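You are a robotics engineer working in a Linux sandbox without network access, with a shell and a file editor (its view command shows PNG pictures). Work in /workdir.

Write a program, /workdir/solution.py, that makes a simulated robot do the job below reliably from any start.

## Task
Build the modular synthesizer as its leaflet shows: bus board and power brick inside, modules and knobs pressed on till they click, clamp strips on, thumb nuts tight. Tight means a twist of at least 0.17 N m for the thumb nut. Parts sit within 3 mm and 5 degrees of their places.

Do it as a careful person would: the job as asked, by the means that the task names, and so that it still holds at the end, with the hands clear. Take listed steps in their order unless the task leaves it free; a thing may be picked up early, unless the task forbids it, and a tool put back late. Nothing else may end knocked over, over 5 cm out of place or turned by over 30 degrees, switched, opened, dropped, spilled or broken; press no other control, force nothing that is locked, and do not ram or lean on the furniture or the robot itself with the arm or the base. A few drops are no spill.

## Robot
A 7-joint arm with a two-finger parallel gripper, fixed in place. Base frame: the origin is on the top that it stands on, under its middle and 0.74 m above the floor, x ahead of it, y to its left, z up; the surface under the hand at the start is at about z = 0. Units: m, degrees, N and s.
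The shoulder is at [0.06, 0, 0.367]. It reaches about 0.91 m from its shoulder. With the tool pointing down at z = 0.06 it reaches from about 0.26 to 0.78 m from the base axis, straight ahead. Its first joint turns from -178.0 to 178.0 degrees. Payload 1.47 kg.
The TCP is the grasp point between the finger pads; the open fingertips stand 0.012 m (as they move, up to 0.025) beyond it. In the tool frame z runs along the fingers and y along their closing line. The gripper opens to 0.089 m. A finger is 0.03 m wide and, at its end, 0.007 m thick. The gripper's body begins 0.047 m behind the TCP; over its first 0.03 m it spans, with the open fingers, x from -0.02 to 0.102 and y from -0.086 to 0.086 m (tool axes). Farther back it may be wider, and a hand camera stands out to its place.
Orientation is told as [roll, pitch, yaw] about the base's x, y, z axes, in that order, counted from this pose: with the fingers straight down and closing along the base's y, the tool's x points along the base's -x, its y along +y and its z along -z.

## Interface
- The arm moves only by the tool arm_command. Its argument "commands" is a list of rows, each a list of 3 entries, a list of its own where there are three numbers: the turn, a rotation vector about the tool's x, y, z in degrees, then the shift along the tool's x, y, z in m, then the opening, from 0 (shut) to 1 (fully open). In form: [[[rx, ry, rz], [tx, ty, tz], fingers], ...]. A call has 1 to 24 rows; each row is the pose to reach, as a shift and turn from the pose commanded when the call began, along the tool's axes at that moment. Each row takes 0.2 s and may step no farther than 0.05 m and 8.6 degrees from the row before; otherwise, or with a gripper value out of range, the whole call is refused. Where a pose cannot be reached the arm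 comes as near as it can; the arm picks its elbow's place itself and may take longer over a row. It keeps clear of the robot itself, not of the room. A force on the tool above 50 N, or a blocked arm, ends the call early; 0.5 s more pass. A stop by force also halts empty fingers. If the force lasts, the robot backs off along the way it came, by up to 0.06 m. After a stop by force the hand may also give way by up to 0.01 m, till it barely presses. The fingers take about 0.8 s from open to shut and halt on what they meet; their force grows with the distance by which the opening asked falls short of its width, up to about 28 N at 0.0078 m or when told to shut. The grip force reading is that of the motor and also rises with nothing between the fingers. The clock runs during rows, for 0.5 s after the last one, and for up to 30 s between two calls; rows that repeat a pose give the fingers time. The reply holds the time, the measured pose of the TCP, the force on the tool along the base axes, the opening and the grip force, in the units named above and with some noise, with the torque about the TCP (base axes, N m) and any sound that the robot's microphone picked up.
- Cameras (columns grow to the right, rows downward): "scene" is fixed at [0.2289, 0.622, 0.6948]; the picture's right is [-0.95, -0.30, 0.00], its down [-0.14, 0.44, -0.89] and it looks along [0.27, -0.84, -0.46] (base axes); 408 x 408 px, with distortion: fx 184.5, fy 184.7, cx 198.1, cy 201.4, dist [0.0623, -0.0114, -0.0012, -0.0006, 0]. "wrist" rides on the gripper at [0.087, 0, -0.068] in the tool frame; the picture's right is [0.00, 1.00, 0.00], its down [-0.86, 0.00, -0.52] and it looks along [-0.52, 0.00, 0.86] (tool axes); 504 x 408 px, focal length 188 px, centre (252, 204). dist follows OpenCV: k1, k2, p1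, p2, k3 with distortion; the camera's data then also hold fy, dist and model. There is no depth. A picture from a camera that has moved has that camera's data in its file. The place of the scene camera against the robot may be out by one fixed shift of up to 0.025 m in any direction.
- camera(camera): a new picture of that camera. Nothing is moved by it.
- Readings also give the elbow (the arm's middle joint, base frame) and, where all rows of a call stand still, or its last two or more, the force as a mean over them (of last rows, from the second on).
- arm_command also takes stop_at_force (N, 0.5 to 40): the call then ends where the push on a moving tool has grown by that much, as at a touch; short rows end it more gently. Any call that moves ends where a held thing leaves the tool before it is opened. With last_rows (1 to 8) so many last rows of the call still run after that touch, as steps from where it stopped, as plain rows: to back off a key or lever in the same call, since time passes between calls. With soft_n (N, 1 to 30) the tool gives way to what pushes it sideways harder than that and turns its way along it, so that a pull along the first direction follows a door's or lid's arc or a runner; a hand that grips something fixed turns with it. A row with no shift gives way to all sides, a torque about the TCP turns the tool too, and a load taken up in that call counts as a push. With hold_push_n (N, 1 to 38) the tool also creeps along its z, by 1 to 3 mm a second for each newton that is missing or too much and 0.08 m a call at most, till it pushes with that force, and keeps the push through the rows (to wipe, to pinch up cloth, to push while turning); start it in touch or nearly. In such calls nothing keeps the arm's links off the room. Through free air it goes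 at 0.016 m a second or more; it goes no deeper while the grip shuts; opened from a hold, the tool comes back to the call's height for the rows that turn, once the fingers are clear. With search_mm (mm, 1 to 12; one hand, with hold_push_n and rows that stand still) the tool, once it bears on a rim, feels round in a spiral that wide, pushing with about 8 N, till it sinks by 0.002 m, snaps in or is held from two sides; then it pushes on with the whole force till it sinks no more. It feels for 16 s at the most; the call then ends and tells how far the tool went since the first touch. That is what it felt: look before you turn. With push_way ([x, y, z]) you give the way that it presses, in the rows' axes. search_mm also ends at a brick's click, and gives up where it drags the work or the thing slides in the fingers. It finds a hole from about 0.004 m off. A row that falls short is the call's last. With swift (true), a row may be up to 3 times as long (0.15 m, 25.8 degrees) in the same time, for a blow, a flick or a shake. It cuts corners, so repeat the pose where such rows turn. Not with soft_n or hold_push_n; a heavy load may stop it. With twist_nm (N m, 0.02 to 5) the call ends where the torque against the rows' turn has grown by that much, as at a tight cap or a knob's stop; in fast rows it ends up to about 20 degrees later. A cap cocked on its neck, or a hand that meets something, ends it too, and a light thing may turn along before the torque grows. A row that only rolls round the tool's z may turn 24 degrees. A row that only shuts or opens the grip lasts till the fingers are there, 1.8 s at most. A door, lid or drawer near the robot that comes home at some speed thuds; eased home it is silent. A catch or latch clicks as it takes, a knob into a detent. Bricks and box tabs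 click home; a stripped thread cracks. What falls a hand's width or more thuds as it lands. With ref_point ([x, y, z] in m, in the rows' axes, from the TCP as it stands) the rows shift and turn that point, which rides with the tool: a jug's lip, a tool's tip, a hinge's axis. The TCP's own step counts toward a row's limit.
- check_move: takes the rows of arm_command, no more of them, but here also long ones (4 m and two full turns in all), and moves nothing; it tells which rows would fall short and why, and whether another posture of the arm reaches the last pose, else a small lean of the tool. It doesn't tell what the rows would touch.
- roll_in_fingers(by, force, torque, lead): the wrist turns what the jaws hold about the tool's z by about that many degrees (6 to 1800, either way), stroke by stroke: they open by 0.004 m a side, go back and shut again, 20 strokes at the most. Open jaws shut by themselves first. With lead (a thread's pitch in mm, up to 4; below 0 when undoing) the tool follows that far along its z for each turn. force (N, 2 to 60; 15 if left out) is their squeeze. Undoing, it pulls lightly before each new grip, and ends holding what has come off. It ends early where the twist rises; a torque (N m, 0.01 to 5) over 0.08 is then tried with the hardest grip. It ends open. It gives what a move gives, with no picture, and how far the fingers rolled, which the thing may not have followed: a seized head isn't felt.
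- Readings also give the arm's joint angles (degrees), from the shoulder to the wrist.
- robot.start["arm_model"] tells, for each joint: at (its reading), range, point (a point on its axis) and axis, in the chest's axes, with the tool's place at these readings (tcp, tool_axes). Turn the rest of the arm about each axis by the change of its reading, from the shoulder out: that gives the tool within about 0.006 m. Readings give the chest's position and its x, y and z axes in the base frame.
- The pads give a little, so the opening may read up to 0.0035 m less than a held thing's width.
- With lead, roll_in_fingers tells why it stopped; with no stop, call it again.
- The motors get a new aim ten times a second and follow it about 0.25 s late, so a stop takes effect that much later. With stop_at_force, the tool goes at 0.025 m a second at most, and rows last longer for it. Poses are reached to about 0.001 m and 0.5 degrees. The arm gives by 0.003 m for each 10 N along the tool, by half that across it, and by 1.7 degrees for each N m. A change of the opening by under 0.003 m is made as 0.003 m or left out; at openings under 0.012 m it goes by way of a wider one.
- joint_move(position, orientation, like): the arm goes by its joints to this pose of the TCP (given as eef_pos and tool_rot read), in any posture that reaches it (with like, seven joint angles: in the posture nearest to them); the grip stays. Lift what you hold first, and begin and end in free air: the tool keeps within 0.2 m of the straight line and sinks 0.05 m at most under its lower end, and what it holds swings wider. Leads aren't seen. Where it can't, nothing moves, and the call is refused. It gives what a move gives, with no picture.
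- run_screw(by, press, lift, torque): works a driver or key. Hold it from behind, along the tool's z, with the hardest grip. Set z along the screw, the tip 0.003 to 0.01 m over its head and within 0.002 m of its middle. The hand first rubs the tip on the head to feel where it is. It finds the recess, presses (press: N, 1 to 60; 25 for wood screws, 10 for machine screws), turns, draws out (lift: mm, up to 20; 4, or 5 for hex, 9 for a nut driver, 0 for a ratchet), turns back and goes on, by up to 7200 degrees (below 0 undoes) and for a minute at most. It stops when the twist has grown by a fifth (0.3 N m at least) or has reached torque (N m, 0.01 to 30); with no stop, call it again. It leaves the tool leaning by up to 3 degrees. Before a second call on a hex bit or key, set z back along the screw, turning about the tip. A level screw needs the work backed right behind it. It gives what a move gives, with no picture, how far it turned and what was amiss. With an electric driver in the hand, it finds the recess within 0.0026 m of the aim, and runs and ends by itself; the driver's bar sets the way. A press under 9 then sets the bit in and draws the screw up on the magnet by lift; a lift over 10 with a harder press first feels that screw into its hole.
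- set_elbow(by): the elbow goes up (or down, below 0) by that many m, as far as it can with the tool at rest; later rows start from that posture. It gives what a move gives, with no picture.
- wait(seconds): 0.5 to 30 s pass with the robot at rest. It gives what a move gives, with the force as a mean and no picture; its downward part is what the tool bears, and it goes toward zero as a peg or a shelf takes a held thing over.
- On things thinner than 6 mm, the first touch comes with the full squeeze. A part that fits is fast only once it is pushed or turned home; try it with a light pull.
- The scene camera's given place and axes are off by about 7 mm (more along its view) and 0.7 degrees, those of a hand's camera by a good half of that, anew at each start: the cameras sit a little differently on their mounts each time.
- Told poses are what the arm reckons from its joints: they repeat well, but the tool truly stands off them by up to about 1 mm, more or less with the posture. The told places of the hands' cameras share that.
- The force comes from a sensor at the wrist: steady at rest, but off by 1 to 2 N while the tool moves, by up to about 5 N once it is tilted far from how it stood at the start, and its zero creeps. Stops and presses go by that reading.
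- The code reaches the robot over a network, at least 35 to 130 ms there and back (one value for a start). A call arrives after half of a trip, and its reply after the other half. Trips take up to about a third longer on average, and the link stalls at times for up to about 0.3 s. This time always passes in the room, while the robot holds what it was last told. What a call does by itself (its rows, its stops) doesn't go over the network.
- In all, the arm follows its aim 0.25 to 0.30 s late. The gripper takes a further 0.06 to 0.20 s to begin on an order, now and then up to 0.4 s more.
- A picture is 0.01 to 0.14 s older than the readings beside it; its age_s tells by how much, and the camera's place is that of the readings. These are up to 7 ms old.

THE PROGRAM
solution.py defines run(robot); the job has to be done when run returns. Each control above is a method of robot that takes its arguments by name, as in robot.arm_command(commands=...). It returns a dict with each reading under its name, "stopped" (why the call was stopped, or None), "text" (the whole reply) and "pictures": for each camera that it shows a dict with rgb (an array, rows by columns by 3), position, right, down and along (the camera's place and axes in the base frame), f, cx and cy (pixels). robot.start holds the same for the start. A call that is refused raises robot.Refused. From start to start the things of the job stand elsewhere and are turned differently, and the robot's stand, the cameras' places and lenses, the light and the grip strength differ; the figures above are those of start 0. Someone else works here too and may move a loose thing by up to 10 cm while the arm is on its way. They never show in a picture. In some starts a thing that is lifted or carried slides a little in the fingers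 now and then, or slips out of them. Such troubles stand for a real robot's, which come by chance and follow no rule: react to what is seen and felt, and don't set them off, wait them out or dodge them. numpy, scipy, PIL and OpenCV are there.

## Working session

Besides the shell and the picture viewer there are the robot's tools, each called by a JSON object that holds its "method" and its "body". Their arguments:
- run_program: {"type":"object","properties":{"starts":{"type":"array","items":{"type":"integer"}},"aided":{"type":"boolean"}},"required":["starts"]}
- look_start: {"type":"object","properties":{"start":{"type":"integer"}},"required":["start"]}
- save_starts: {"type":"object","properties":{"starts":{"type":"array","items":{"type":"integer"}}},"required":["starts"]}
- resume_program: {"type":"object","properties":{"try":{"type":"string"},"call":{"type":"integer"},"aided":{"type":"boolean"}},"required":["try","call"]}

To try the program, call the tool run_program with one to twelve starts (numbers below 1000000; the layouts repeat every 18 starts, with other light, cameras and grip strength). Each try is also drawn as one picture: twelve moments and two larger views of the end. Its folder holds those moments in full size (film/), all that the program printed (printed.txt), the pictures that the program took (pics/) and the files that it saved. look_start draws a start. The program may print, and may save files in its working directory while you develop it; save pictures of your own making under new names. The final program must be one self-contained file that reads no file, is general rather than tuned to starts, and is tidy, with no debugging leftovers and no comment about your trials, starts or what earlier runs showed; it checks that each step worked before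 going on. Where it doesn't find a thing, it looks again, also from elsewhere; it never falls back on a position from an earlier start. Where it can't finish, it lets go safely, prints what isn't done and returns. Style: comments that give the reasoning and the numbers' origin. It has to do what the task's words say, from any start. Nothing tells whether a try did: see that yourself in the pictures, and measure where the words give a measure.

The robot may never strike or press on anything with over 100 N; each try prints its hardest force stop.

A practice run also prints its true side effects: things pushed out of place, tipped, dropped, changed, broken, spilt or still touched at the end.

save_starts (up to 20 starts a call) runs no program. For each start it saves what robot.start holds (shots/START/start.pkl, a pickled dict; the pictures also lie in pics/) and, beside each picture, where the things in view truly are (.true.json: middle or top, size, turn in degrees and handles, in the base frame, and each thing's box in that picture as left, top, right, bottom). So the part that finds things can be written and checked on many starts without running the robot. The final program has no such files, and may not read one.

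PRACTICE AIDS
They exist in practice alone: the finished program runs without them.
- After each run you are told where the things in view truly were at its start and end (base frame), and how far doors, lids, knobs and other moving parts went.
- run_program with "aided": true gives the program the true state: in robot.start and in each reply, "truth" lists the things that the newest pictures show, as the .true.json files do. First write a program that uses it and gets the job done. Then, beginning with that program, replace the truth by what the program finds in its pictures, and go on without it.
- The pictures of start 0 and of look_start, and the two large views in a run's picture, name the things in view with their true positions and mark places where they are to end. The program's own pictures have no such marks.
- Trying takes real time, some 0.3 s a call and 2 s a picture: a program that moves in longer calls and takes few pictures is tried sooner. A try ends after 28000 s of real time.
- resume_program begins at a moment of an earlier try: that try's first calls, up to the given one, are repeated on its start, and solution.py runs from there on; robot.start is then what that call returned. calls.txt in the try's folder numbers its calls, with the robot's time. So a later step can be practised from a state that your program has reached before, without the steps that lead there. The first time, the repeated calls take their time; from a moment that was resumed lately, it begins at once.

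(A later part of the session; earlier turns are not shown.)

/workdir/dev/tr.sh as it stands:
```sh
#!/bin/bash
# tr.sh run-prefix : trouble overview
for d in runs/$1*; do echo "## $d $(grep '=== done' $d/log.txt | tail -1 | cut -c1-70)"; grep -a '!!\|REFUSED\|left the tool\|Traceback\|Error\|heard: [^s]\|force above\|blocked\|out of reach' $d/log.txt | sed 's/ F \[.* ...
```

{"method": "run_program", "body": {"starts": [61,62,63,64,65,66,68,74], "aided": true}}

```text
start 61: the program ran to its end; ended at 1233 s after 435 calls; force stops 0; side effects: none; picture: runs/017_start61/film.png
truly, at the start (base frame, m): synthesizer case middle [0.22, -0.35, 0.034], turned 90.0 degrees; bus board middle [0.464, -0.37, 0.025], turned 87.0 degrees; power brick middle [0.35, -0.571, 0.013], turned 90.0 degrees; clamp strip middle [0.409, -0.368, 0.022], turned 87.0 degrees; clamp strip middle [0.362, -0.366, 0.022], turned 87.0 degrees; red oscillator module middle [0.351, -0.647, 0.026], turned 90.0 degrees; blue filter module middle [0.209, -0.647, 0.026], turned 90.0 degrees; yellow envelope module middle [0.209, -0.571, 0.026], turned 90.0 degrees; white mixer module middle [0.351, -0.723, 0.026], turned 90.0 degrees; green delay module middle [0.209, -0.723, 0.026], turned 90.0 degrees; thumb nut middle [0.195, -0.142, 0.011], turned 90.0 degrees; thumb nut middle [0.195, -0.092, 0.011], turned 90.0 degrees; thumb nut middle [0.195, -0.042, 0.011], turned 90.0 degrees; thumb nut middle [0.195, 0.008, 0.011], turned 90.0 degrees; encoder knob middle [0.305, -0.142, 0.013], turned 90.0 degrees; encoder knob middle [0.305, -0.092, 0.013], turned 90.0 degrees
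truly, at the end (base frame, m): synthesizer case middle [0.22, -0.35, 0.034], turned 90.0 degrees; bus board middle [0.194, -0.351, 0.019], turned 90.0 degrees; clamp strip middle [0.278, -0.351, 0.054], turned 90.0 degrees; clamp strip middle [0.162, -0.351, 0.054], turned 90.0 degrees; red oscillator module middle [0.328, -0.61, 0.026], turned 83.0 degrees; blue filter module middle [0.22, -0.391, 0.05], turned 90.0 degrees; yellow envelope module middle [0.22, -0.35, 0.05], turned 90.0 degrees; white mixer module middle [0.22, -0.269, 0.05], turned 90.0 degrees; green delay module middle [0.22, -0.309, 0.05], turned 90.0 degrees; thumb nut middle [0.195, -0.142, 0.011], turned 90.0 degrees; thumb nut middle [0.195, -0.092, 0.011], turned 90.0 degrees; thumb nut middle [0.195, -0.042, 0.011], turned 90.0 degrees; thumb nut middle [0.195, 0.008, 0.011], turned 90.0 degrees; encoder knob middle [0.305, -0.142, 0.013], turned 90.0 degrees; encoder knob middle [0.305, -0.092, 0.013], turned 90.0 degrees; encoder knob middle [0.25, -0.092, 0.013], turned 90.0 degrees
FAILED red module
Not fitted: thumb nut, thumb nut, thumb nut, thumb nut, knob, knob, knob, knob, knob, knob, knob

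start 62: the program ran to its end; ended at 727 s after 292 calls; force stops 0; side effects: none; picture: runs/017_start62/film.png
truly, at the start (base frame, m): synthesizer case middle [0.22, -0.4, 0.034], turned 90.0 degrees; bus board middle [0.472, -0.314, 0.012], turned 111.0 degrees; power brick middle [0.359, -0.62, 0.013], turned 90.0 degrees; clamp strip middle [0.389, -0.414, 0.022], turned 91.0 degrees; clamp strip middle [0.342, -0.415, 0.022], turned 91.0 degrees; red oscillator module middle [0.36, -0.696, 0.026], turned 90.0 degrees; blue filter module middle [0.218, -0.695, 0.026], turned 90.0 degrees; yellow envelope module middle [0.214, -0.608, 0.026], turned 102.0 degrees; white mixer module middle [0.359, -0.772, 0.026], turned 90.0 degrees; green delay module middle [0.217, -0.771, 0.026], turned 90.0 degrees; thumb nut middle [0.167, -0.191, 0.011], turned 84.0 degrees; thumb nut middle [0.172, -0.142, 0.011], turned 84.0 degrees; thumb nut middle [0.177, -0.092, 0.011], turned 84.0 degrees; thumb nut middle [0.182, -0.042, 0.011], turned 84.0 degrees; encoder knob middle [0.276, -0.203, 0.013], turned 84.0 degrees; encoder knob middle [0.281, -0.153, 0.013], turned 84.0 degrees
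truly, at the end (base frame, m): synthesizer case middle [0.22, -0.4, 0.034], turned 90.0 degrees; bus board middle [0.194, -0.401, 0.019], turned 90.0 degrees; clamp strip middle [0.278, -0.401, 0.054], turned 90.0 degrees; clamp strip middle [0.162, -0.4, 0.054], turned 90.0 degrees; red oscillator module middle [0.302, -0.654, 0.021], turned -90.0 degrees; blue filter module middle [0.22, -0.441, 0.05], turned 90.0 degrees; yellow envelope module middle [0.22, -0.4, 0.05], turned 90.0 degrees; white mixer module middle [0.22, -0.319, 0.05], turned 90.0 degrees; green delay module middle [0.22, -0.359, 0.05], turned 90.0 degrees; thumb nut middle [0.167, -0.191, 0.011], turned 84.0 degrees; thumb nut middle [0.172, -0.142, 0.011], turned 84.0 degrees; thumb nut middle [0.177, -0.092, 0.011], turned 84.0 degrees; thumb nut middle [0.182, -0.042, 0.011], turned 84.0 degrees; encoder knob middle [0.276, -0.203, 0.013], turned 84.0 degrees; encoder knob middle [0.281, -0.153, 0.013], turned 84.0 degrees; encoder knob middle [0.227, -0.147, 0.013], turned 84.0 degrees
FAILED red module
Not fitted: thumb nut, thumb nut, thumb nut, thumb nut, knob, knob, knob, knob, knob, knob, knob

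start 63: the program ran to its end; ended at 1283 s after 510 calls; force stops 0; side effects: none; picture: runs/017_start63/film.png
truly, at the start (base frame, m): synthesizer case middle [0.474, -0.155, 0.034], turned 137.0 degrees; bus board middle [0.631, 0.02, 0.025], turned 141.0 degrees; power brick middle [0.7, -0.222, 0.013], turned -140.0 degrees; clamp strip middle [0.597, -0.023, 0.022], turned 141.0 degrees; clamp strip middle [0.568, -0.06, 0.022], turned 141.0 degrees; red oscillator module middle [0.776, -0.28, 0.026], turned 135.0 degrees; blue filter module middle [0.676, -0.38, 0.026], turned 135.0 degrees; yellow envelope module middle [0.622, -0.327, 0.026], turned 135.0 degrees; white mixer module middle [0.83, -0.334, 0.026], turned 135.0 degrees; green delay module middle [0.73, -0.434, 0.026], turned 135.0 degrees; thumb nut middle [0.309, -0.033, 0.011], turned 135.0 degrees; thumb nut middle [0.274, 0.002, 0.011], turned 135.0 degrees; thumb nut middle [0.238, 0.038, 0.011], turned 135.0 degrees; thumb nut middle [0.203, 0.073, 0.011], turned 135.0 degrees; encoder knob middle [0.387, 0.045, 0.013], turned 135.0 degrees; encoder knob middle [0.351, 0.08, 0.013], turned 135.0 degrees
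truly, at the end (base frame, m): synthesizer case middle [0.474, -0.155, 0.034], turned 137.0 degrees; bus board middle [0.597, -0.048, 0.03], turned 141.0 degrees; clamp strip middle [0.597, -0.023, 0.022], turned 141.0 degrees; clamp strip middle [0.568, -0.06, 0.022], turned 141.0 degrees; red oscillator module middle [0.533, -0.211, 0.05], turned 137.0 degrees; blue filter module middle [0.504, -0.183, 0.05], turned 137.0 degrees; yellow envelope module middle [0.474, -0.155, 0.05], turned 136.0 degrees; white mixer module middle [0.415, -0.099, 0.05], turned 137.0 degrees; green delay module middle [0.444, -0.127, 0.05], turned 136.0 degrees; thumb nut middle [0.309, -0.033, 0.011], turned 135.0 degrees; thumb nut middle [0.274, 0.002, 0.011], turned 135.0 degrees; thumb nut middle [0.238, 0.038, 0.011], turned 135.0 degrees; thumb nut middle [0.203, 0.073, 0.011], turned 135.0 degrees; encoder knob middle [0.387, 0.045, 0.013], turned 135.0 degrees; encoder knob middle [0.351, 0.08, 0.013], turned 135.0 degrees; encoder knob middle [0.316, 0.115, 0.013], turned 135.0 degrees
FAILED bus board
FAILED clamp strip
ended

start 64: the program ran to its end; ended at 784 s after 302 calls; force stops 0; side effects: none; picture: runs/017_start64/film.png
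truly, at the start (base frame, m): synthesizer case middle [0.226, -0.339, 0.034], turned 92.0 degrees; bus board middle [0.476, -0.331, 0.025], turned 85.0 degrees; power brick middle [0.356, -0.587, 0.013], turned 98.0 degrees; clamp strip middle [0.405, -0.339, 0.022], turned 90.0 degrees; clamp strip middle [0.358, -0.339, 0.022], turned 90.0 degrees; red oscillator module middle [0.351, -0.647, 0.026], turned 90.0 degrees; blue filter module middle [0.209, -0.647, 0.026], turned 90.0 degrees; yellow envelope module middle [0.209, -0.571, 0.026], turned 90.0 degrees; white mixer module middle [0.351, -0.723, 0.026], turned 90.0 degrees; green delay module middle [0.209, -0.723, 0.026], turned 90.0 degrees; thumb nut middle [0.195, -0.142, 0.011], turned 90.0 degrees; thumb nut middle [0.195, -0.092, 0.011], turned 90.0 degrees; thumb nut middle [0.195, -0.042, 0.011], turned 90.0 degrees; thumb nut middle [0.195, 0.008, 0.011], turned 90.0 degrees; encoder knob middle [0.305, -0.142, 0.013], turned 90.0 degrees; encoder knob middle [0.305, -0.092, 0.013], turned 90.0 degrees
truly, at the end (base frame, m): synthesizer case middle [0.226, -0.339, 0.034], turned 92.0 degrees; clamp strip middle [0.168, -0.342, 0.054], turned 92.0 degrees; clamp strip middle [0.313, -0.342, 0.004], turned 92.0 degrees; red oscillator module middle [0.229, -0.421, 0.05], turned 92.0 degrees; blue filter module middle [0.228, -0.38, 0.05], turned 92.0 degrees; yellow envelope module middle [0.226, -0.339, 0.05], turned 92.0 degrees; white mixer module middle [0.223, -0.258, 0.05], turned 92.0 degrees; green delay module middle [0.225, -0.299, 0.05], turned 92.0 degrees; thumb nut middle [0.195, -0.142, 0.011], turned 90.0 degrees; thumb nut middle [0.195, -0.092, 0.011], turned 90.0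 degrees; thumb nut middle [0.195, -0.042, 0.011], turned 90.0 degrees; thumb nut middle [0.195, 0.008, 0.011], turned 90.0 degrees; encoder knob middle [0.305, -0.142, 0.013], turned 90.0 degrees; encoder knob middle [0.305, -0.092, 0.013], turned 90.0 degrees; encoder knob middle [0.25, -0.092, 0.013], turned 90.0 degrees; encoder knob middle [0.305, -0.042, 0.013], turned 90.0 degrees
FAILED clamp strip
Not fitted: thumb nut, thumb nut, thumb nut, thumb nut, knob, knob, knob, knob, knob, knob, knob

start 65: the program ran to its end; ended at 698 s after 271 calls; force stops 0; side effects: none; picture: runs/017_start65/film.png
truly, at the start (base frame, m): synthesizer case middle [0.467, -0.15, 0.034], turned 136.0 degrees; bus board middle [0.611, -0.005, 0.025], turned 135.0 degrees; power brick middle [0.741, -0.209, 0.013], turned -138.0 degrees; clamp strip middle [0.572, -0.044, 0.022], turned 135.0 degrees; clamp strip middle [0.539, -0.077, 0.022], turned 135.0 degrees; red oscillator module middle [0.776, -0.28, 0.026], turned 135.0 degrees; blue filter module middle [0.676, -0.38, 0.026], turned 135.0 degrees; yellow envelope module middle [0.622, -0.327, 0.026], turned 135.0 degrees; white mixer module middle [0.83, -0.334, 0.026], turned 135.0 degrees; green delay module middle [0.73, -0.434, 0.026], turned 135.0 degrees; thumb nut middle [0.309, -0.033, 0.011], turned 135.0 degrees; thumb nut middle [0.274, 0.002, 0.011], turned 135.0 degrees; thumb nut middle [0.238, 0.038, 0.011], turned 135.0 degrees; thumb nut middle [0.203, 0.073, 0.011], turned 135.0 degrees; encoder knob middle [0.387, 0.045, 0.013], turned 135.0 degrees; encoder knob middle [0.351, 0.08, 0.013], turned 135.0 degrees
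truly, at the end (base frame, m): synthesizer case middle [0.467, -0.15, 0.034], turned 136.0 degrees; clamp strip middle [0.506, -0.109, 0.054], turned -44.0 degrees; clamp strip middle [0.427, -0.192, 0.054], turned 136.0 degrees; red oscillator module middle [0.526, -0.207, 0.05], turned 136.0 degrees; blue filter module middle [0.496, -0.178, 0.05], turned 135.0 degrees; yellow envelope module middle [0.467, -0.15, 0.05], turned 135.0 degrees; white mixer module middle [0.409, -0.093, 0.05], turned 135.0 degrees; green delay module middle [0.438, -0.121, 0.05], turned 135.0 degrees; thumb nut middle [0.309, -0.033, 0.011], turned 135.0 degrees; thumb nut middle [0.274, 0.002, 0.011], turned 135.0 degrees; thumb nut middle [0.238, 0.038, 0.011], turned 135.0 degrees; thumb nut middle [0.203, 0.073, 0.011], turned 135.0 degrees; encoder knob middle [0.387, 0.045, 0.013], turned 135.0 degrees; encoder knob middle [0.351, 0.08, 0.013], turned 135.0 degrees; encoder knob middle [0.313, 0.041, 0.013], turned 135.0 degrees; encoder knob middle [0.316, 0.115, 0.013], turned 135.0 degrees
Not fitted: thumb nut, thumb nut, thumb nut, thumb nut, knob, knob, knob, knob, knob, knob, knob

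start 66: the program ran to its end; ended at 932 s after 403 calls; force stops 0; side effects: none; picture: runs/017_start66/film.png
truly, at the start (base frame, m): synthesizer case middle [0.22, -0.35, 0.034], turned 90.0 degrees; bus board middle [0.509, -0.474, 0.01], turned 83.0 degrees; power brick middle [0.323, -0.547, 0.013], turned 0.0 degrees; clamp strip middle [0.406, -0.352, 0.022], turned 94.0 degrees; clamp strip middle [0.359, -0.355, 0.022], turned 94.0 degrees; red oscillator module middle [0.351, -0.647, 0.026], turned 90.0 degrees; blue filter module middle [0.209, -0.647, 0.026], turned 90.0 degrees; yellow envelope module middle [0.087, -0.597, 0.022], turned 174.0 degrees; white mixer module middle [0.351, -0.723, 0.026], turned 90.0 degrees; green delay module middle [0.209, -0.723, 0.026], turned 90.0 degrees; thumb nut middle [0.195, -0.142, 0.011], turned 90.0 degrees; thumb nut middle [0.195, -0.092, 0.011], turned 90.0 degrees; thumb nut middle [0.195, -0.042, 0.011], turned 90.0 degrees; thumb nut middle [0.195, 0.008, 0.011], turned 90.0 degrees; encoder knob middle [0.305, -0.142, 0.013], turned 90.0 degrees; encoder knob middle [0.305, -0.092, 0.013], turned 90.0 degrees
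truly, at the end (base frame, m): synthesizer case middle [0.22, -0.35, 0.034], turned 90.0 degrees; bus board middle [0.394, -0.482, 0.022], turned 90.0 degrees; power brick middle [0.246, -0.35, 0.017], turned 89.0 degrees; clamp strip middle [0.162, -0.351, 0.054], turned 90.0 degrees; clamp strip middle [0.322, -0.352, 0.004], turned 92.0 degrees; red oscillator module middle [0.22, -0.432, 0.05], turned 90.0 degrees; blue filter module middle [0.22, -0.391, 0.05], turned 90.0 degrees; yellow envelope module middle [0.22, -0.35, 0.05], turned 90.0 degrees; white mixer module middle [0.22, -0.269, 0.05], turned 90.0 degrees; green delay module middle [0.22, -0.309, 0.05], turned 90.0 degrees; thumb nut middle [0.195, -0.142, 0.011], turned 90.0 degrees; thumb nut middle [0.195, -0.092, 0.011], turned 90.0 degrees; thumb nut middle [0.195, -0.042, 0.011], turned 90.0 degrees; thumb nut middle [0.195, 0.008, 0.011], turned 90.0 degrees; encoder knob middle [0.305, -0.142, 0.013], turned 90.0 degrees; encoder knob middle [0.305, -0.092, 0.013], turned 90.0 degrees
FAILED bus board
FAILED clamp strip
ended

start 68: the program ran to its end; ended at 713 s after 291 calls; force stops 0; side effects: none; picture: runs/017_start68/film.png
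truly, at the start (base frame, m): synthesizer case middle [0.22, -0.35, 0.034], turned 90.0 degrees; bus board middle [0.488, -0.42, 0.019], turned -95.0 degrees; power brick middle [0.392, -0.581, 0.013], turned 133.0 degrees; clamp strip middle [0.401, -0.373, 0.022], turned 92.0 degrees; clamp strip middle [0.354, -0.375, 0.022], turned 92.0 degrees; red oscillator module middle [0.351, -0.647, 0.026], turned 90.0 degrees; blue filter module middle [0.209, -0.647, 0.026], turned 90.0 degrees; yellow envelope module middle [0.209, -0.571, 0.026], turned 90.0 degrees; white mixer module middle [0.351, -0.723, 0.026], turned 90.0 degrees; green delay module middle [0.209, -0.723, 0.026], turned 90.0 degrees; thumb nut middle [0.195, -0.142, 0.011], turned 90.0 degrees; thumb nut middle [0.195, -0.092, 0.011], turned 90.0 degrees; thumb nut middle [0.195, -0.042, 0.011], turned 90.0 degrees; thumb nut middle [0.195, 0.008, 0.011], turned 90.0 degrees; encoder knob middle [0.305, -0.142, 0.013], turned 90.0 degrees; encoder knob middle [0.305, -0.092, 0.013], turned 90.0 degrees
truly, at the end (base frame, m): synthesizer case middle [0.22, -0.35, 0.034], turned 90.0 degrees; bus board middle [0.194, -0.349, 0.019], turned -90.0 degrees; power brick middle [0.202, -0.359, 0.034], turned 180.0 degrees; clamp strip middle [0.401, -0.373, 0.022], turned 92.0 degrees; clamp strip middle [0.354, -0.374, 0.022], turned 92.0 degrees; red oscillator module middle [0.22, -0.432, 0.05], turned 90.0 degrees; blue filter module middle [0.22, -0.391, 0.05], turned 90.0 degrees; yellow envelope module middle [0.06, -0.449, 0.022], turned 180.0 degrees; white mixer module middle [0.351, -0.723, 0.026], turned 90.0 degrees; green delay module middle [0.209, -0.723, 0.026], turned 90.0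 degrees; encoder knob middle [0.305, -0.142, 0.013], turned 90.0 degrees; encoder knob middle [0.305, -0.092, 0.013], turned 90.0 degrees; encoder knob middle [0.25, -0.092, 0.013], turned 90.0 degrees; encoder knob middle [0.305, -0.042, 0.013], turned 90.0 degrees; encoder knob middle [0.25, -0.142, 0.013], turned 90.0 degrees; module tray middle [0.28, -0.647, 0.007], turned 90.0 degrees
FAILED power brick
FAILED yellow module
ended

start 74: the program ran to its end; ended at 590 s after 302 calls; force stops 0; side effects: none; picture: runs/017_start74/film.png
truly, at the start (base frame, m): synthesizer case middle [0.44, -0.121, 0.034], turned 134.0 degrees; bus board middle [0.642, 0.032, 0.022], turned 117.0 degrees; power brick middle [0.701, -0.207, 0.013], turned 128.0 degrees; clamp strip middle [0.572, -0.017, 0.022], turned 131.0 degrees; clamp strip middle [0.537, -0.048, 0.022], turned 131.0 degrees; red oscillator module middle [0.749, -0.266, 0.026], turned 128.0 degrees; blue filter module middle [0.636, -0.353, 0.026], turned 128.0 degrees; yellow envelope module middle [0.59, -0.293, 0.026], turned 128.0 degrees; white mixer module middle [0.795, -0.327, 0.026], turned 128.0 degrees; green delay module middle [0.683, -0.413, 0.026], turned 128.0 degrees; thumb nut middle [0.274, 0.002, 0.011], turned 135.0 degrees; thumb nut middle [0.238, 0.038, 0.011], turned 135.0 degrees; thumb nut middle [0.203, 0.073, 0.011], turned 135.0 degrees; thumb nut middle [0.168, 0.108, 0.011], turned 135.0 degrees; encoder knob middle [0.351, 0.08, 0.013], turned 135.0 degrees; encoder knob middle [0.316, 0.115, 0.013], turned 135.0 degrees
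truly, at the end (base frame, m): synthesizer case middle [0.44, -0.121, 0.034], turned 134.0 degrees; bus board middle [0.522, -0.12, 0.057], turned -130.0 degrees; power brick middle [0.467, -0.103, 0.023], turned 136.0 degrees; clamp strip middle [0.572, -0.017, 0.022], turned 131.0 degrees; clamp strip middle [0.537, -0.048, 0.022], turned 131.0 degrees; red oscillator module middle [0.749, -0.266, 0.026], turned 128.0 degrees; blue filter module middle [0.636, -0.353, 0.026], turned 128.0 degrees; yellow envelope module middle [0.59, -0.293, 0.026], turned 128.0 degrees; white mixer module middle [0.795, -0.327, 0.026], turned 128.0 degrees; green delay module middle [0.683, -0.413, 0.026], turned 128.0 degrees; thumb nut middle [0.274, 0.002, 0.011], turned 135.0 degrees; thumb nut middle [0.238, 0.038, 0.011], turned 135.0 degrees; thumb nut middle [0.203, 0.073, 0.011], turned 135.0 degrees; thumb nut middle [0.168, 0.108, 0.011], turned 135.0 degrees; encoder knob middle [0.351, 0.08, 0.013], turned 135.0 degrees; encoder knob middle [0.277, 0.076, 0.013], turned 135.0 degrees
FAILED bus board
FAILED power brick
ended
```

```bash
cd /workdir; ls; ls runs | tail -20; dev/tr.sh 017 40
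```

```text
__pycache__
dev
pics
runs
shots
solution.py
start0
v
014_start41
015_start36
015_start37
015_start42
015_start43
015_start45
015_start47
015_start49
015_start51
015_start52
015_start53
016_start60
017_start61
017_start62
017_start63
017_start64
017_start65
017_start66
017_start68
017_start74
## runs/017_start61 1231.4 === done clamp strip [  0. -58.  50.] real 1707 cpu 494
 66.6 !! DROP bus 7 of 12 [-13.0 -4.7 117.3 y-90.2]
 69.4 !! LIES tilt 44 [-30.2 -117.9 18.9 y-1.5]
 69.4 !! the bus board slipped out of the fingers.
 114.7 !! the bus board is not where it was.
     x3
 186.6 !! RECOVERED bus board 134
 226.4 !! DROP red 3 of 12 [-236.9 -86.1 141.4 y90.3]
 229.2 !! LIES tilt 1 [-259.4 -110.7 27.8 y-8.6]
 229.2 !! the red module slipped out of the fingers.
 544.1 !! FAILED red module time
 559.4 !! DROP blu 5 of 11 [-127.5 -11.1 140.5 y90.0]
 563.0 !! LIES tilt 19 [-185.2 -12.1 34.6 y0.4]
 563.0 !! the blue module slipped out of the fingers.
 636.8 !! RECOVERED blue module 93
 679.0 !! DROP gre 4 of 17 [-265.1 -20.7 141.1 y179.2 T10.7]
 681.9 !! LIES tilt 79 [-317.2 -4.6 22.4 y-11.5 T0.3]
 681.9 !! the green module slipped out of the fingers.
 767.5 !! RECOVERED green module 102
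 783.2 !! DROP whi 7 of 24 [-329.0 -9.8 142.3 y-146.6 T9.4]
 787.2 !! LIES tilt 1 [-295.1 8.2 27.9 y48.5]
 787.2 !! the white module slipped out of the fingers.
 959.6 !! the white module is not where it was.
1003.3 !! RECOVERED white module 236
1017.1 !! DROP cla 4 of 11 [-47.3 -42.1 114.9 y179.0]
1020.1 !! LIES tilt 0 [-30.0 -113.7 4.2 y0.4]
1020.1 !! LIES tilt 0 [-12.8 -143.5 22.2 y-1.6]
1020.1 !! the clamp strip slipped out of the fingers.
1045.4 !! RECOVERED clamp strip 42
1173.5 !! the fingers did not get hold of the clamp strip.
     x2
1232.6 !! Not fitted: thumb nut, thumb nut, thumb nut, thumb nut, knob, knob, knob, knob, knob, knob, knob
## runs/017_start62  725.1 === done clamp strip [  0. -58.  50.] real 1086 cpu 240
 94.1 !! DROP pow 10 of 12 [0.3 -26.1 119.6 y-89.8]
 97.4 !! LIES tilt 0 [1.0 -25.9 16.7 y0.1]
 97.4 !! the power brick slipped out of the fingers.
 120.5 !! RECOVERED power brick 42
 133.7 !! DROP red 5 of 13 [-174.7 -44.5 143.9 y179.8 T10.7]
 136.8 !! LIES tilt 124 [-252.9 -82.1 22.0 y-180.0]
 136.8 !! the red module slipped out of the fingers.
 175.8 !! there is no way to take the red module.
     x7
 269.6 !! no red module is to be found.
 292.2 !! there is no way to take the red module.
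     x5
 338.0 !! FAILED red module the red module could not be fitted
 355.7 !! DROP blu 9 of 12 [-40.5 0.6 141.2 y89.9]
 358.6 !! LIES tilt 24 [-34.8 -1.0 58.0 y1.0]
 358.6 !! the blue module slipped out of the fingers.
 476.8 !! RECOVERED blue module 139
 562.2 !! DROP whi 17 of 24 [-180.0 90.5 143.7 y110.3 T32.0]
 565.3 !! LIES tilt 16 [-184.0 84.5 35.0 y-32.9]
 565.3 !! the white module slipped out of the fingers.
 589.5 !! the white module is not where it was.
 631.4 !! RECOVERED white module 85
 644.3 !! DROP cla 1 of 11 [-41.4 -136.7 113.9 y-179.0 T0.5]
 648.1 !! LIES tilt 0 [-15.9 -170.1 20.7 y1.1 T0.4]
 648.1 !! LIES tilt 0 [-14.1 -122.1 20.8 y1.1 T0.4]
 648.1 !! the clamp strip slipped out of the fingers.
 681.6 !! RECOVERED clamp strip 50
 696.5 !! DROP cla 2 of 7 [-29.1 -94.6 114.9 y-179.6]
 699.7 !! LIES tilt 0 [-23.9 -169.0 20.9 y-6.9]
 699.7 !! LIES tilt 0 [0.5 58.0 53.2 y0.1]
 699.7 !! the clamp strip slipped out of the fingers.
 725.1 !! RECOVERED clamp strip 44
 726.6 !! Not fitted: thumb nut, thumb nut, thumb nut, thumb nut, knob, knob, knob, knob, knob, knob, knob
## runs/017_start63 1010.8 === done white module [81.  0. 28.] real 1344 cpu 328
 65.3 !! DROP bus 2 of 11 [-12.9 -158.1 117.6 y-86.3]
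 68.6 !! LIES tilt 15 [-12.9 -161.2 30.1 y4.9]
 68.6 !! the bus board slipped out of the fingers.
 191.8 !! no bus board is to be found.
     x2
 383.6 !! FAILED bus board time
 402.4 !! DROP pow 7 of 18 [-124.3 -78.6 120.1 y-138.7 T1.1]
 405.5 !! LIES tilt 0 [-214.9 -144.5 13.4 y72.9]
 405.5 !! the power brick slipped out of the fingers.
 433.7 !! RECOVERED power brick 50
 447.9 !! DROP red 9 of 12 [-77.2 -0.0 143.6 y-179.9 T18.2]
 450.8 !! LIES tilt 31 [-85.6 -2.5 67.1 y-11.2]
 450.8 !! the red module slipped out of the fingers.
 549.8 !! RECOVERED red module 116
 564.7 !! DROP blu 6 of 13 [-117.6 -11.5 142.0 y-89.9 T11.0]
 567.6 !! LIES tilt 0 [-162.2 -19.2 21.7 y0.9]
 567.6 !! the blue module slipped out of the fingers.
 617.1 !! RECOVERED blue module 67
 828.5 !! the fingers did not get hold of the white module.
     x2
1022.9 !! the fingers did not get hold of the clamp strip.
     x2
1109.3 !! there is no way to take the clamp strip.
     x2
1128.9 !! the fingers did not get hold of the clamp strip.
1149.4 !! the clamp strip is not where it was.
     x3
1199.5 !! there is no way to take the clamp strip.
     x5
1282.8 !! the fingers did not get hold of the clamp strip.
1282.8 !! FAILED clamp strip the clamp strip could not be fitted
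1282.8 Traceback (most recent call last):
     x2
## runs/017_start64  658.9 === done clamp strip [ 0. 58. 50.] real 957 cpu 211
 68.1 !! DROP bus 3 of 12 [-26.0 -141.8 117.1 y-94.9]
 71.1 !! LIES tilt 15 [-26.5 -151.2 29.1 y-2.0]
 71.1 !! the bus board slipped out of the fingers.
 97.7 !! RECOVERED bus board 44
 107.5 !! the power brick is not where it was.
 127.3 !! DROP pow 2 of 11 [-170.8 -68.9 119.2 y-87.7]
 130.5 !! LIES tilt 0 [-218.9 -71.3 12.6 y-1.0]
 130.5 !! the power brick slipped out of the fingers.
 164.7 !! RECOVERED power brick 67
 181.3 !! DROP red 3 of 13 [-249.4 -76.1 141.0 y88.6]
 185.1 !! LIES tilt 0 [-298.1 -104.6 26.4 y-1.1]
 185.1 !! the red module slipped out of the fingers.
 224.4 !! RECOVERED red module 60
 320.7 !! DROP gre 10 of 17 [-52.3 -14.4 141.6 y179.3 T10.6]
 324.5 !! LIES tilt 0 [-126.3 -14.5 71.7 y-20.1]
 324.5 !! the green module slipped out of the fingers.
 401.3 !! RECOVERED green module 96
 680.7 !! DROP cla 3 of 6 [-20.0 -58.9 113.6 y-179.9]
 683.7 !! LIES tilt 0 [0.6 58.5 53.4 y0.0]
 683.7 !! LIES tilt 0 [-4.3 -86.4 3.3 y0.0]
 683.7 !! the clamp strip slipped out of the fingers.
 690.5 !! there is no way to take the clamp strip.
     x13
 781.7 !! FAILED clamp strip the clamp strip could not be fitted
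 783.5 !! Not fitted: thumb nut, thumb nut, thumb nut, thumb nut, knob, knob, knob, knob, knob, knob, knob
## runs/017_start65  697.1 === done clamp strip [  0. -58.  50.] real 1010 cpu 208
 143.2 !! DROP blu 7 of 13 [-87.7 -10.8 142.3 y-89.9 T10.9]
 146.0 !! LIES tilt 79 [-178.0 -20.5 19.9 y-2.0]
 146.0 !! the blue module slipped out of the fingers.
 274.3 !! RECOVERED blue module 144
 287.5 !! DROP yel 3 of 11 [-145.8 -5.4 140.3 y89.6]
 290.3 !! LIES tilt 79 [-220.7 2.3 23.4 y-0.1]
 290.3 !! the yellow module slipped out of the fingers.
 412.6 !! RECOVERED yellow module 138
 426.8 !! DROP gre 3 of 12 [-334.4 88.4 144.2 y-179.9 T24.6]
 429.6 !! LIES tilt 6 [-359.7 53.5 31.5 y-18.1]
 429.6 !! the green module slipped out of the fingers.
 467.2 !! RECOVERED green module 55
 526.5 !! the fingers did not get hold of the white module.
 581.2 !! the white module is not where it was.
 650.0 !! DROP cla 3 of 7 [-19.6 -57.8 114.4 y-179.9]
 653.0 !! LIES tilt 0 [-15.6 -100.5 21.2 y-1.2]
 653.0 !! LIES tilt 0 [-0.3 58.6 53.5 y0.8]
 653.0 !! the clamp strip slipped out of the fingers.
 697.1 !! RECOVERED clamp strip 61
 698.4 !! Not fitted: thumb nut, thumb nut, thumb nut, thumb nut, knob, knob, knob, knob, knob, knob, knob
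## runs/017_start66  771.9 === done clamp strip [ 0. 58. 50.] real 1037 cpu 204
 68.0 !! DROP bus 5 of 14 [-113.2 -138.7 119.0 y-92.1 T4.4]
 70.9 !! LIES tilt 20 [-131.4 -173.6 28.0 y1.4]
 70.9 !! the bus board slipped out of the fingers.
 190.8 !! no bus board is to be found.
     x2
 383.5 !! FAILED bus board time
 425.8 !! DROP red 2 of 12 [-261.8 -104.3 141.0 y90.4]
 428.7 !! LIES tilt 0 [-292.4 -131.1 26.7 y-0.6]
 428.7 !! the red module slipped out of the fingers.
 472.3 !! RECOVERED red module 62
 552.9 !! DROP gre 4 of 17 [-264.1 -20.0 141.6 y179.1 T10.9]
 556.1 !! LIES tilt 0 [-303.2 -13.3 25.3 y-1.7]
 556.1 !! the green module slipped out of the fingers.
 590.8 !! RECOVERED green module 52
 793.6 !! DROP cla 4 of 7 [-20.7 -58.2 115.0 y-179.8]
 796.5 !! LIES tilt 0 [-0.7 58.5 53.7 y0.5]
 796.5 !! LIES tilt 180 [-0.3 -101.4 3.2 y2.5]
 796.5 !! the clamp strip slipped out of the fingers.
 814.4 !! the clamp strip is not where it was.
 850.5 !! there is no way to take the clamp strip.
     x12
 931.7 !! FAILED clamp strip the clamp strip could not be fitted
 931.7 Traceback (most recent call last):
     x2
## runs/017_start68  372.7 === done blue module [-41.   0.  28.] real 514 cpu 84
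 71.2 !! DROP bus 2 of 24 [-82.9 -265.6 126.6 y100.8 T25.7]
 74.0 !! LIES tilt 0 [-76.3 -286.0 6.8 y-176.6]
 74.0 !! the bus board slipped out of the fingers.
 111.0 !! RECOVERED bus board 59
 128.9 !! DROP pow 18 of 24 [-29.8 -44.4 118.8 y-104.0]
 132.1 !! LIES tilt 21 [-17.3 19.6 30.1 y90.4]
 132.1 !! the power brick slipped out of the fingers.
 137.5 !! there is no way to take the power brick.
     x3
 165.0 !! the power brick is not where it was.
 168.8 !! there is no way to take the power brick.
     x2
 180.9 !! the power brick is not where it was.
 185.9 !! there is no way to take the power brick.
     x6
 208.7 !! FAILED power brick the power brick could not be fitted
 257.4 !! DROP blu 8 of 11 [-40.8 0.3 138.8 y89.8]
 260.3 !! LIES tilt 10 [-43.9 -0.5 54.6 y0.5 T0.4]
 260.3 !! the blue module slipped out of the fingers.
 372.7 !! RECOVERED blue module 131
 386.7 !! DROP yel 5 of 10 [-39.6 -4.8 140.5 y90.2 T0.3]
 389.5 !! LIES tilt 0 [-125.5 -6.2 71.5 y34.4]
 389.5 !! the yellow module slipped out of the fingers.
 434.3 !! the yellow module does not go into its seat.
     x2
 565.4 !! the yellow module is not where it was.
     x2
 606.8 !! the yellow module does not go into its seat.
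 642.2 !! the yellow module is not where it was.
 698.4 !! the yellow module does not go into its seat.
 703.4 !! FAILED yellow module time
 712.6 Traceback (most recent call last):
     x2
## runs/017_start74 
 69.5 !! DROP bus 20 of 24 [-41.6 -63.9 124.1 y-156.3 T11.2]
 72.1 !! LIES tilt 8 [-51.7 -69.3 56.1 y106.4]
 72.1 !! the bus board slipped out of the fingers.
 199.4 !! no bus board is to be found.
     x2
 378.1 !! FAILED bus board time
 392.8 !! DROP pow 9 of 12 [0.1 -26.6 120.0 y-89.9 T0.3]
 396.1 !! LIES tilt 0 [-6.0 -31.6 23.1 y1.4]
 396.1 !! the power brick slipped out of the fingers.
 409.1 !! the fingers did not get hold of the power brick.
     x13
 589.7 !! FAILED power brick the power brick could not be fitted
 589.7 Traceback (most recent call last):
     x2
```

```bash
cd /workdir; cat dev/src/10_head.py dev/src/20_arm.py
```

```text
"""Builds the modular synthesizer in the order of its leaflet.

All finding is done with the hand camera: wire models of the things are matched to the edges in
its pictures. Each part is looked at from two sides, taken, looked at again in the hand together
with the case, lowered till it touches, and checked by its height and by one more picture."""
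from collections import namedtuple
from contextlib import suppress
from copy import copy
from itertools import islice, product

import cv2
import numpy as np
from scipy.optimize import least_squares
from scipy.spatial.transform import Rotation

MM = 1e-3
UP = np.array([0.0, 0.0, 1.0])


class Trouble(Exception):
    """A step did not work out; the caller may look again and repeat it."""


# ----------------------------------------------------------------------------------------------
# Poses are 4 x 4 matrices, blocks are pairs of corners. Lengths are in mm, angles in degrees.
# ----------------------------------------------------------------------------------------------

def pose(axes=np.eye(3), place=(0, 0, 0)):
    T = np.eye(4)
    T[:3, :3], T[:3, 3] = axes, place
    return T


def shift(x=0.0, y=0.0, z=0.0):
    return pose(place=(x, y, z))


def turn(x=0.0, y=0.0, z=0.0):
    return pose(Rotation.from_rotvec([x, y, z], degrees=True).as_matrix())


def nudge(change):
    return shift(*change[:3]) @ turn(*change[3:])


def inv(T):
    return pose(T[:3, :3].T, -T[:3, :3].T @ T[:3, 3])


def apply(T, points):
    return np.asarray(points, float) @ T[:3, :3].T + T[:3, 3]


def turn_of(T):
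    return Rotation.from_matrix(T[:3, :3]).as_rotvec(degrees=True)


def yaw_of(T):
    return np.degrees(np.arctan2(T[1, 0], T[0, 0]))


def tilt_of(T):
    return np.degrees(np.arccos(np.clip(T[2, 2], -1, 1)))


def wrap(angle):
    return (angle + 180) % 360 - 180


def norm(v):
    return np.linalg.norm(v, axis=-1)


def unit(v):
    return v / np.maximum(norm(v), 1e-9)[..., None]


def gap(A, B):
    """Distance and angle between two poses."""
    return norm(A[:3, 3] - B[:3, 3]), norm(turn_of(inv(A) @ B))


def at_height(T, z):
    return shift(z=z - T[2, 3]) @ T


def levelled(T):
    return shift(*T[:3, 3]) @ turn(z=yaw_of(T))


def grounded(T):
    return at_height(levelled(T), 0)


def box(x, y, z):
    """A block as its least and greatest corner. A single number stands for plus and minus that."""
    return np.array([(-v, v) if np.isscalar(v) else sorted(v) for v in (x, y, z)], float).T


def lowest(T, blocks):
    return T[2, 3] + (blocks * T[2, :3]).min(1).sum(1).min()


def blocked(eye, points, blocks):
    """Which points lie behind one of the blocks, seen from the eye."""
    if not len(blocks):
        return np.zeros(len(points), bool)
    ray = (points - eye)[:, None, None, :]
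    t = (np.asarray(blocks) - eye) / np.where(np.abs(ray) < 1e-9, 1e-9, ray)
    enter, leave = t.min(2).max(2), t.max(2).min(2)
    return ((enter < leave) & (enter < 1) & (leave > 0)).any(1)


def clearance(A, blocks_a, B, blocks_b):
    """The room between two sets of blocks, by separating axes; below zero where they overlap."""
    T = inv(A) @ B
    R = T[:3, :3]
    axes = np.r_[np.eye(3), R.T, np.cross(np.eye(3)[:, None], R.T[None]).reshape(9, 3)]
    axes = unit(axes[norm(axes) > 0.01])
    between = apply(T, blocks_b.mean(1))[None] - blocks_a.mean(1)[:, None]
    reach = (np.ptp(blocks_a, axis=1) @ np.abs(axes).T)[:, None] + np.ptp(blocks_b, axis=1) @ np.abs(axes @ R).T
    return (np.abs(between @ axes.T) - reach / 2).max(2).min()


# ----------------------------------------------------------------------------------------------
# The arm
# ----------------------------------------------------------------------------------------------

DOWN = turn(y=180)          # the tool's axes at roll = pitch = yaw = 0
FULL_OPENING = 89.0
FINGER_HALF_WIDTH = 15.0
TRAVEL_HEIGHT = 88.0        # the highest thing on the way is a nut just set on its stud, 77 mm
STAND = np.array([box((-150, 132), 146, (0, 102)), box((-10, 130), 70, (0, 450))])      # and the column on it


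def tip_reach(width):
    """How far the fingertips stand beyond the TCP: they swing on 55 mm links, from 12 mm
    when open to 25 mm when nearly shut."""
    return np.sqrt(55.0 ** 2 - (width / 2 - 9.0) ** 2) - 30.0


def hand(heading, lean=0.0):
    """The tool pointing down with its camera on the side `heading`, leaning about the jaws'
    closing line so that the fingers point `lean` degrees toward the camera's side."""
    return turn(z=heading + 180) @ DOWN @ turn(y=lean)


def gripper_blocks(width):
    """The gripper's bulk in the tool frame. A finger is 7 mm thick at its end and gains 0.3 mm for
    each mm up to its knuckle. The last block is the camera with its bracket."""
    tip, half = tip_reach(width), width / 2
    blocks = [box(39, 60, (-260, -47))]
    for side in (-1, 1):
        for start, end, thickness in ((0, 7, 9), (7, 16, 11.5), (16, 36, 17), (36, 50, 26), (50, 85, 42)):
            blocks.append(box(FINGER_HALF_WIDTH, (side * half, side * (half + thickness)), (tip - end, tip - start)))
    return np.array(blocks + [box((39, 102), 45, (-100, -47))])


class Kinematics:
    """The chain of joints told in robot.start, to judge reach and to pick postures."""

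    def __init__(self, start):
        model = start["arm_model"]
        chest = pose(np.array(start["chest axes"]).T, np.array(start["chest position"]) / MM)
        self.zero = np.radians(model["at"])
        self.limits = np.radians(model["range"])
        self.points = apply(chest, np.array(model["point"]) / MM)
        self.axes = unit(np.array(model["axis"]) @ chest[:3, :3].T)
        axes = Rotation.from_matrix(np.array(model["tool_axes"]).T).as_matrix()
        self.tool = chest @ pose(axes, np.array(model["tcp"]) / MM)

    def polar(self, T):
        """Distance and bearing of a pose from the first joint's axis."""
        x, y = T[:2, 3] - self.points[0, :2]
        return np.hypot(x, y), np.degrees(np.arctan2(y, x))

    def roll(self, T):
        """About the last joint's angle at T; it is zero with the camera on the outer side."""
        return wrap(self.polar(T)[1] - yaw_of(T))

    def forward(self, q):
        T, points, axes = np.eye(4), [], []
        turns = Rotation.from_rotvec(self.axes * (q - self.zero)[:, None]).as_matrix()
        for R, point, axis in zip(turns, self.points, self.axes):
            points.append(apply(T, point))
            axes.append(T[:3, :3] @ axis)
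            T = T @ pose(R, point - R @ point)
        return T @ self.tool, np.array(points), np.array(axes)

    def posture(self, T):
        """Joint angles for T with the elbow up. None where a joint would be near its end, or the
        wrist, which is some 80 mm thick, below the travel height."""
        low, high = self.limits[:, 0] + np.radians(6), self.limits[:, 1] - np.radians(6)
        low[3] = np.radians(14)     # straighter than this the elbow gains under 5 mm and locks up
        low[4], high[4] = np.radians([-95, 95])     # the wrist cannot flip over on a straight way
        q = np.radians([self.polar(T)[1], 15, 0, 110, 0, 55, self.roll(T)])
        mobility = np.array([1, 1, 0.3, 1, 1, 1, 1])    # joint 3 would swing the elbow sideways
        lever = 300.0                                    # mm per radian, to weigh turns with shifts
        for _ in range(30):
            tool, points, axes = self.forward(q)
            error = np.r_[T[:3, 3] - tool[:3, 3], lever * np.radians(turn_of(T @ inv(tool)))]
            if norm(error) < 0.3:
                return np.degrees(q) if points[5, 2] > TRAVEL_HEIGHT + 40 else None
            J = np.r_[np.cross(axes, tool[:3, 3] - points).T, lever * axes.T] * mobility
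            step = mobility * (J.T @ np.linalg.solve(J @ J.T + 25 * np.eye(6), error))
            q = np.clip(q + step * min(1, 0.3 / np.abs(step).max()), low, high)
        return None

    def reaches(self, T):
        """The arm refuses poses in which its gripper, reckoned some 145 mm wide, meets its stand."""
        return clearance(T, gripper_blocks(62), np.eye(4), STAND) > 0 and self.posture(T) is not None

    def raised(self, T, by):
        """T higher up, and moved toward the middle of the arm's reach as far as that takes."""
        distance, bearing = self.polar(T)
        way = turn(z=bearing)[:2, 0] * np.sign(450 - distance)
        options = [shift(*aside * way, by) @ T for aside in range(0, 90, 10)]
        return next(filter(self.reaches, options), options[0])


class Arm:
    """Moves the tool to poses in the base frame and keeps the newest readings."""

    def __init__(self, robot):
        self.robot = robot
        self.kin = Kinematics(robot.start)
        self.opening = FULL_OPENING
        self.load = None        # what is held: a Thing whose pose is in the tool frame
        self.clicks = 0
        self.short = False      # whether the last rows fell short for want of reach
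        self._read(robot.start)

    def _read(self, reply):
        axes = Rotation.from_euler("xyz", reply["tool_rot"], degrees=True).as_matrix()
        self.tool = pose(axes, np.array(reply["eef_pos"]) / MM) @ DOWN
        self.aim = self.tool
        self.width = reply["width"] / MM
        self.force = np.array(reply["ft_force"])
        self.joints = np.array(reply["joint angles"])
        self.stopped = bool(reply["stopped"])
        self.clicks += any(word in str(reply.get("heard")) for word in ("snap", "click"))

    def call(self, control, **arguments):
        try:
            reply = getattr(self.robot, control)(**arguments)
        except self.robot.Refused as refusal:
            raise Trouble(f"{control} was refused: {refusal}") from None
        self._read(reply)
        return reply

    def send(self, poses, **options):
        """Rows count from the pose last commanded. That is not told and the readings scatter
        round it by some 0.3 mm, so it is carried along here and only eased toward them."""
        steps = [inv(self.aim) @ T for T in poses]
        rows = [[turn_of(step).round(4).tolist(), (step[:3, 3] * MM).round(6).tolist(),
                 float(min(self.opening / FULL_OPENING, 1))] for step in steps]
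        self.call("arm_command", commands=rows, **options)
        distance, angle = gap(self.tool, poses[-1])
        arrived = distance < 2.5 and angle < 1.5 and not self.stopped
        self.short = not (arrived or self.stopped or "hold_push_n" in options)
        if arrived and "hold_push_n" not in options:
            error = inv(poses[-1]) @ self.tool
            self.aim = poses[-1] @ nudge(0.25 * np.r_[error[:3, 3], turn_of(error)])
        return arrived

    def through(self, goals, steps=48.0, **options):
        """Straight lines through the goals, in rows of these lengths. True if it got to the end."""
        poses = [self.aim]
        for goal, step in zip(goals, np.broadcast_to(steps, len(goals))):
            start = poses[-1]
            way = inv(start) @ goal
            count = int(max(norm(way[:3, 3]) / step, norm(turn_of(way)) / 8.0)) + 1
            poses += [start @ nudge(np.r_[way[:3, 3], turn_of(way)] * (k + 1) / count) for k in range(count)]
        return all(self.send(poses[k:k + 24], **options) for k in range(1, len(poses), 24))

    def grip(self, opening):
        self.opening = opening
        self.send([self.aim] * 2)

    def lower(self, goal, feel, beyond):
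        """Comes straight down on the goal and up to `beyond` past it. True if it touched. Over the
        last `feel` mm it goes at 10 mm/s, so that the stop's lag of 0.25 s adds under 10 N."""
        feel = min(feel, max(self.aim[2, 3] - goal[2, 3], 0))
        self.through([at_height(goal, self.aim[2, 3]), shift(z=feel) @ goal, shift(z=-beyond) @ goal],
                     (48, 48, 2), stop_at_force=4)
        return self.stopped

    def headroom(self, T):
        """How high over the table the hand and its load are at the pose T."""
        low = lowest(T, gripper_blocks(self.opening))
        return min(low, lowest(T @ self.load.pose, self.load.shape.bulk)) if self.load else low

    def overhead(self, T, height=TRAVEL_HEIGHT):
        """T raised, if need be, till the hand and its load are this high over the table."""
        missing = height - self.headroom(T)
        return self.kin.raised(T, missing) if missing > 1 else T

    def glide(self, goal):
        """Up, across and down to the goal. The way across follows a blend of the two postures,
        so the wrist turns the way round that it can go. True if it got there."""
        start, end = self.overhead(self.aim), self.overhead(goal)
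        first, last = self.kin.posture(start), self.kin.posture(end)
        if last is None:
            raise Trouble("a pose is out of reach")
        first = self.joints if first is None else first
        count = int(max(gap(start, end)[0] / 38, np.abs(last - first).max() / 15)) + 1
        way = [start] if gap(start, self.aim)[0] > 1 else []
        for s in np.arange(1, count) / count:
            T = self.kin.forward(np.radians(first + s * (last - first)))[0]
            way.append(at_height(T, start[2, 3] + s * (end[2, 3] - start[2, 3])))
        return self.through(way + [end, goal, goal])

    def swing(self, goal):
        """Goes by the joints into the elbow-up posture at the goal, high above the table."""
        posture = self.kin.posture(goal)
        if posture is None:
            raise Trouble("a pose is out of reach")
        angles = Rotation.from_matrix((goal @ DOWN)[:3, :3]).as_euler("xyz", degrees=True)
        self.call("joint_move", position=(goal[:3, 3] * MM).tolist(), orientation=angles.tolist(),
                  like=posture.tolist())

    def hop(self, goal):
        """Swings over the goal. On such a way the tool may sink by 50 mm, and a long load dips."""
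        height = TRAVEL_HEIGHT + 50 + (self.load.shape.radius / 3 if self.load else 0)
        self.through([self.overhead(self.aim, height)])
        if not self.stopped and self.headroom(self.tool) > height - 25:
            with suppress(Trouble):
                self.swing(self.overhead(goal, height))

    def travel(self, goal):
        """Goes to the goal over all things on the bench. True if it got there. Left to itself the
        elbow drifts sideways, down toward the bench or into a joint's end; a hop sets that right.
        A load is taken on one only if the arm has fallen short."""
        upright = self.kin.posture(self.aim)
        drifted = upright is None or np.abs(upright - self.joints)[[0, 2, 4]].max() > 40
        first = drifted and (self.short or not self.load and gap(self.aim, goal)[0] > 100)
        self.stopped = False
        for by_joints in (first, True):
            if by_joints:
                self.hop(goal)
            if not self.stopped and self.glide(goal):
                return True
            if self.stopped:
                break
        return False
```

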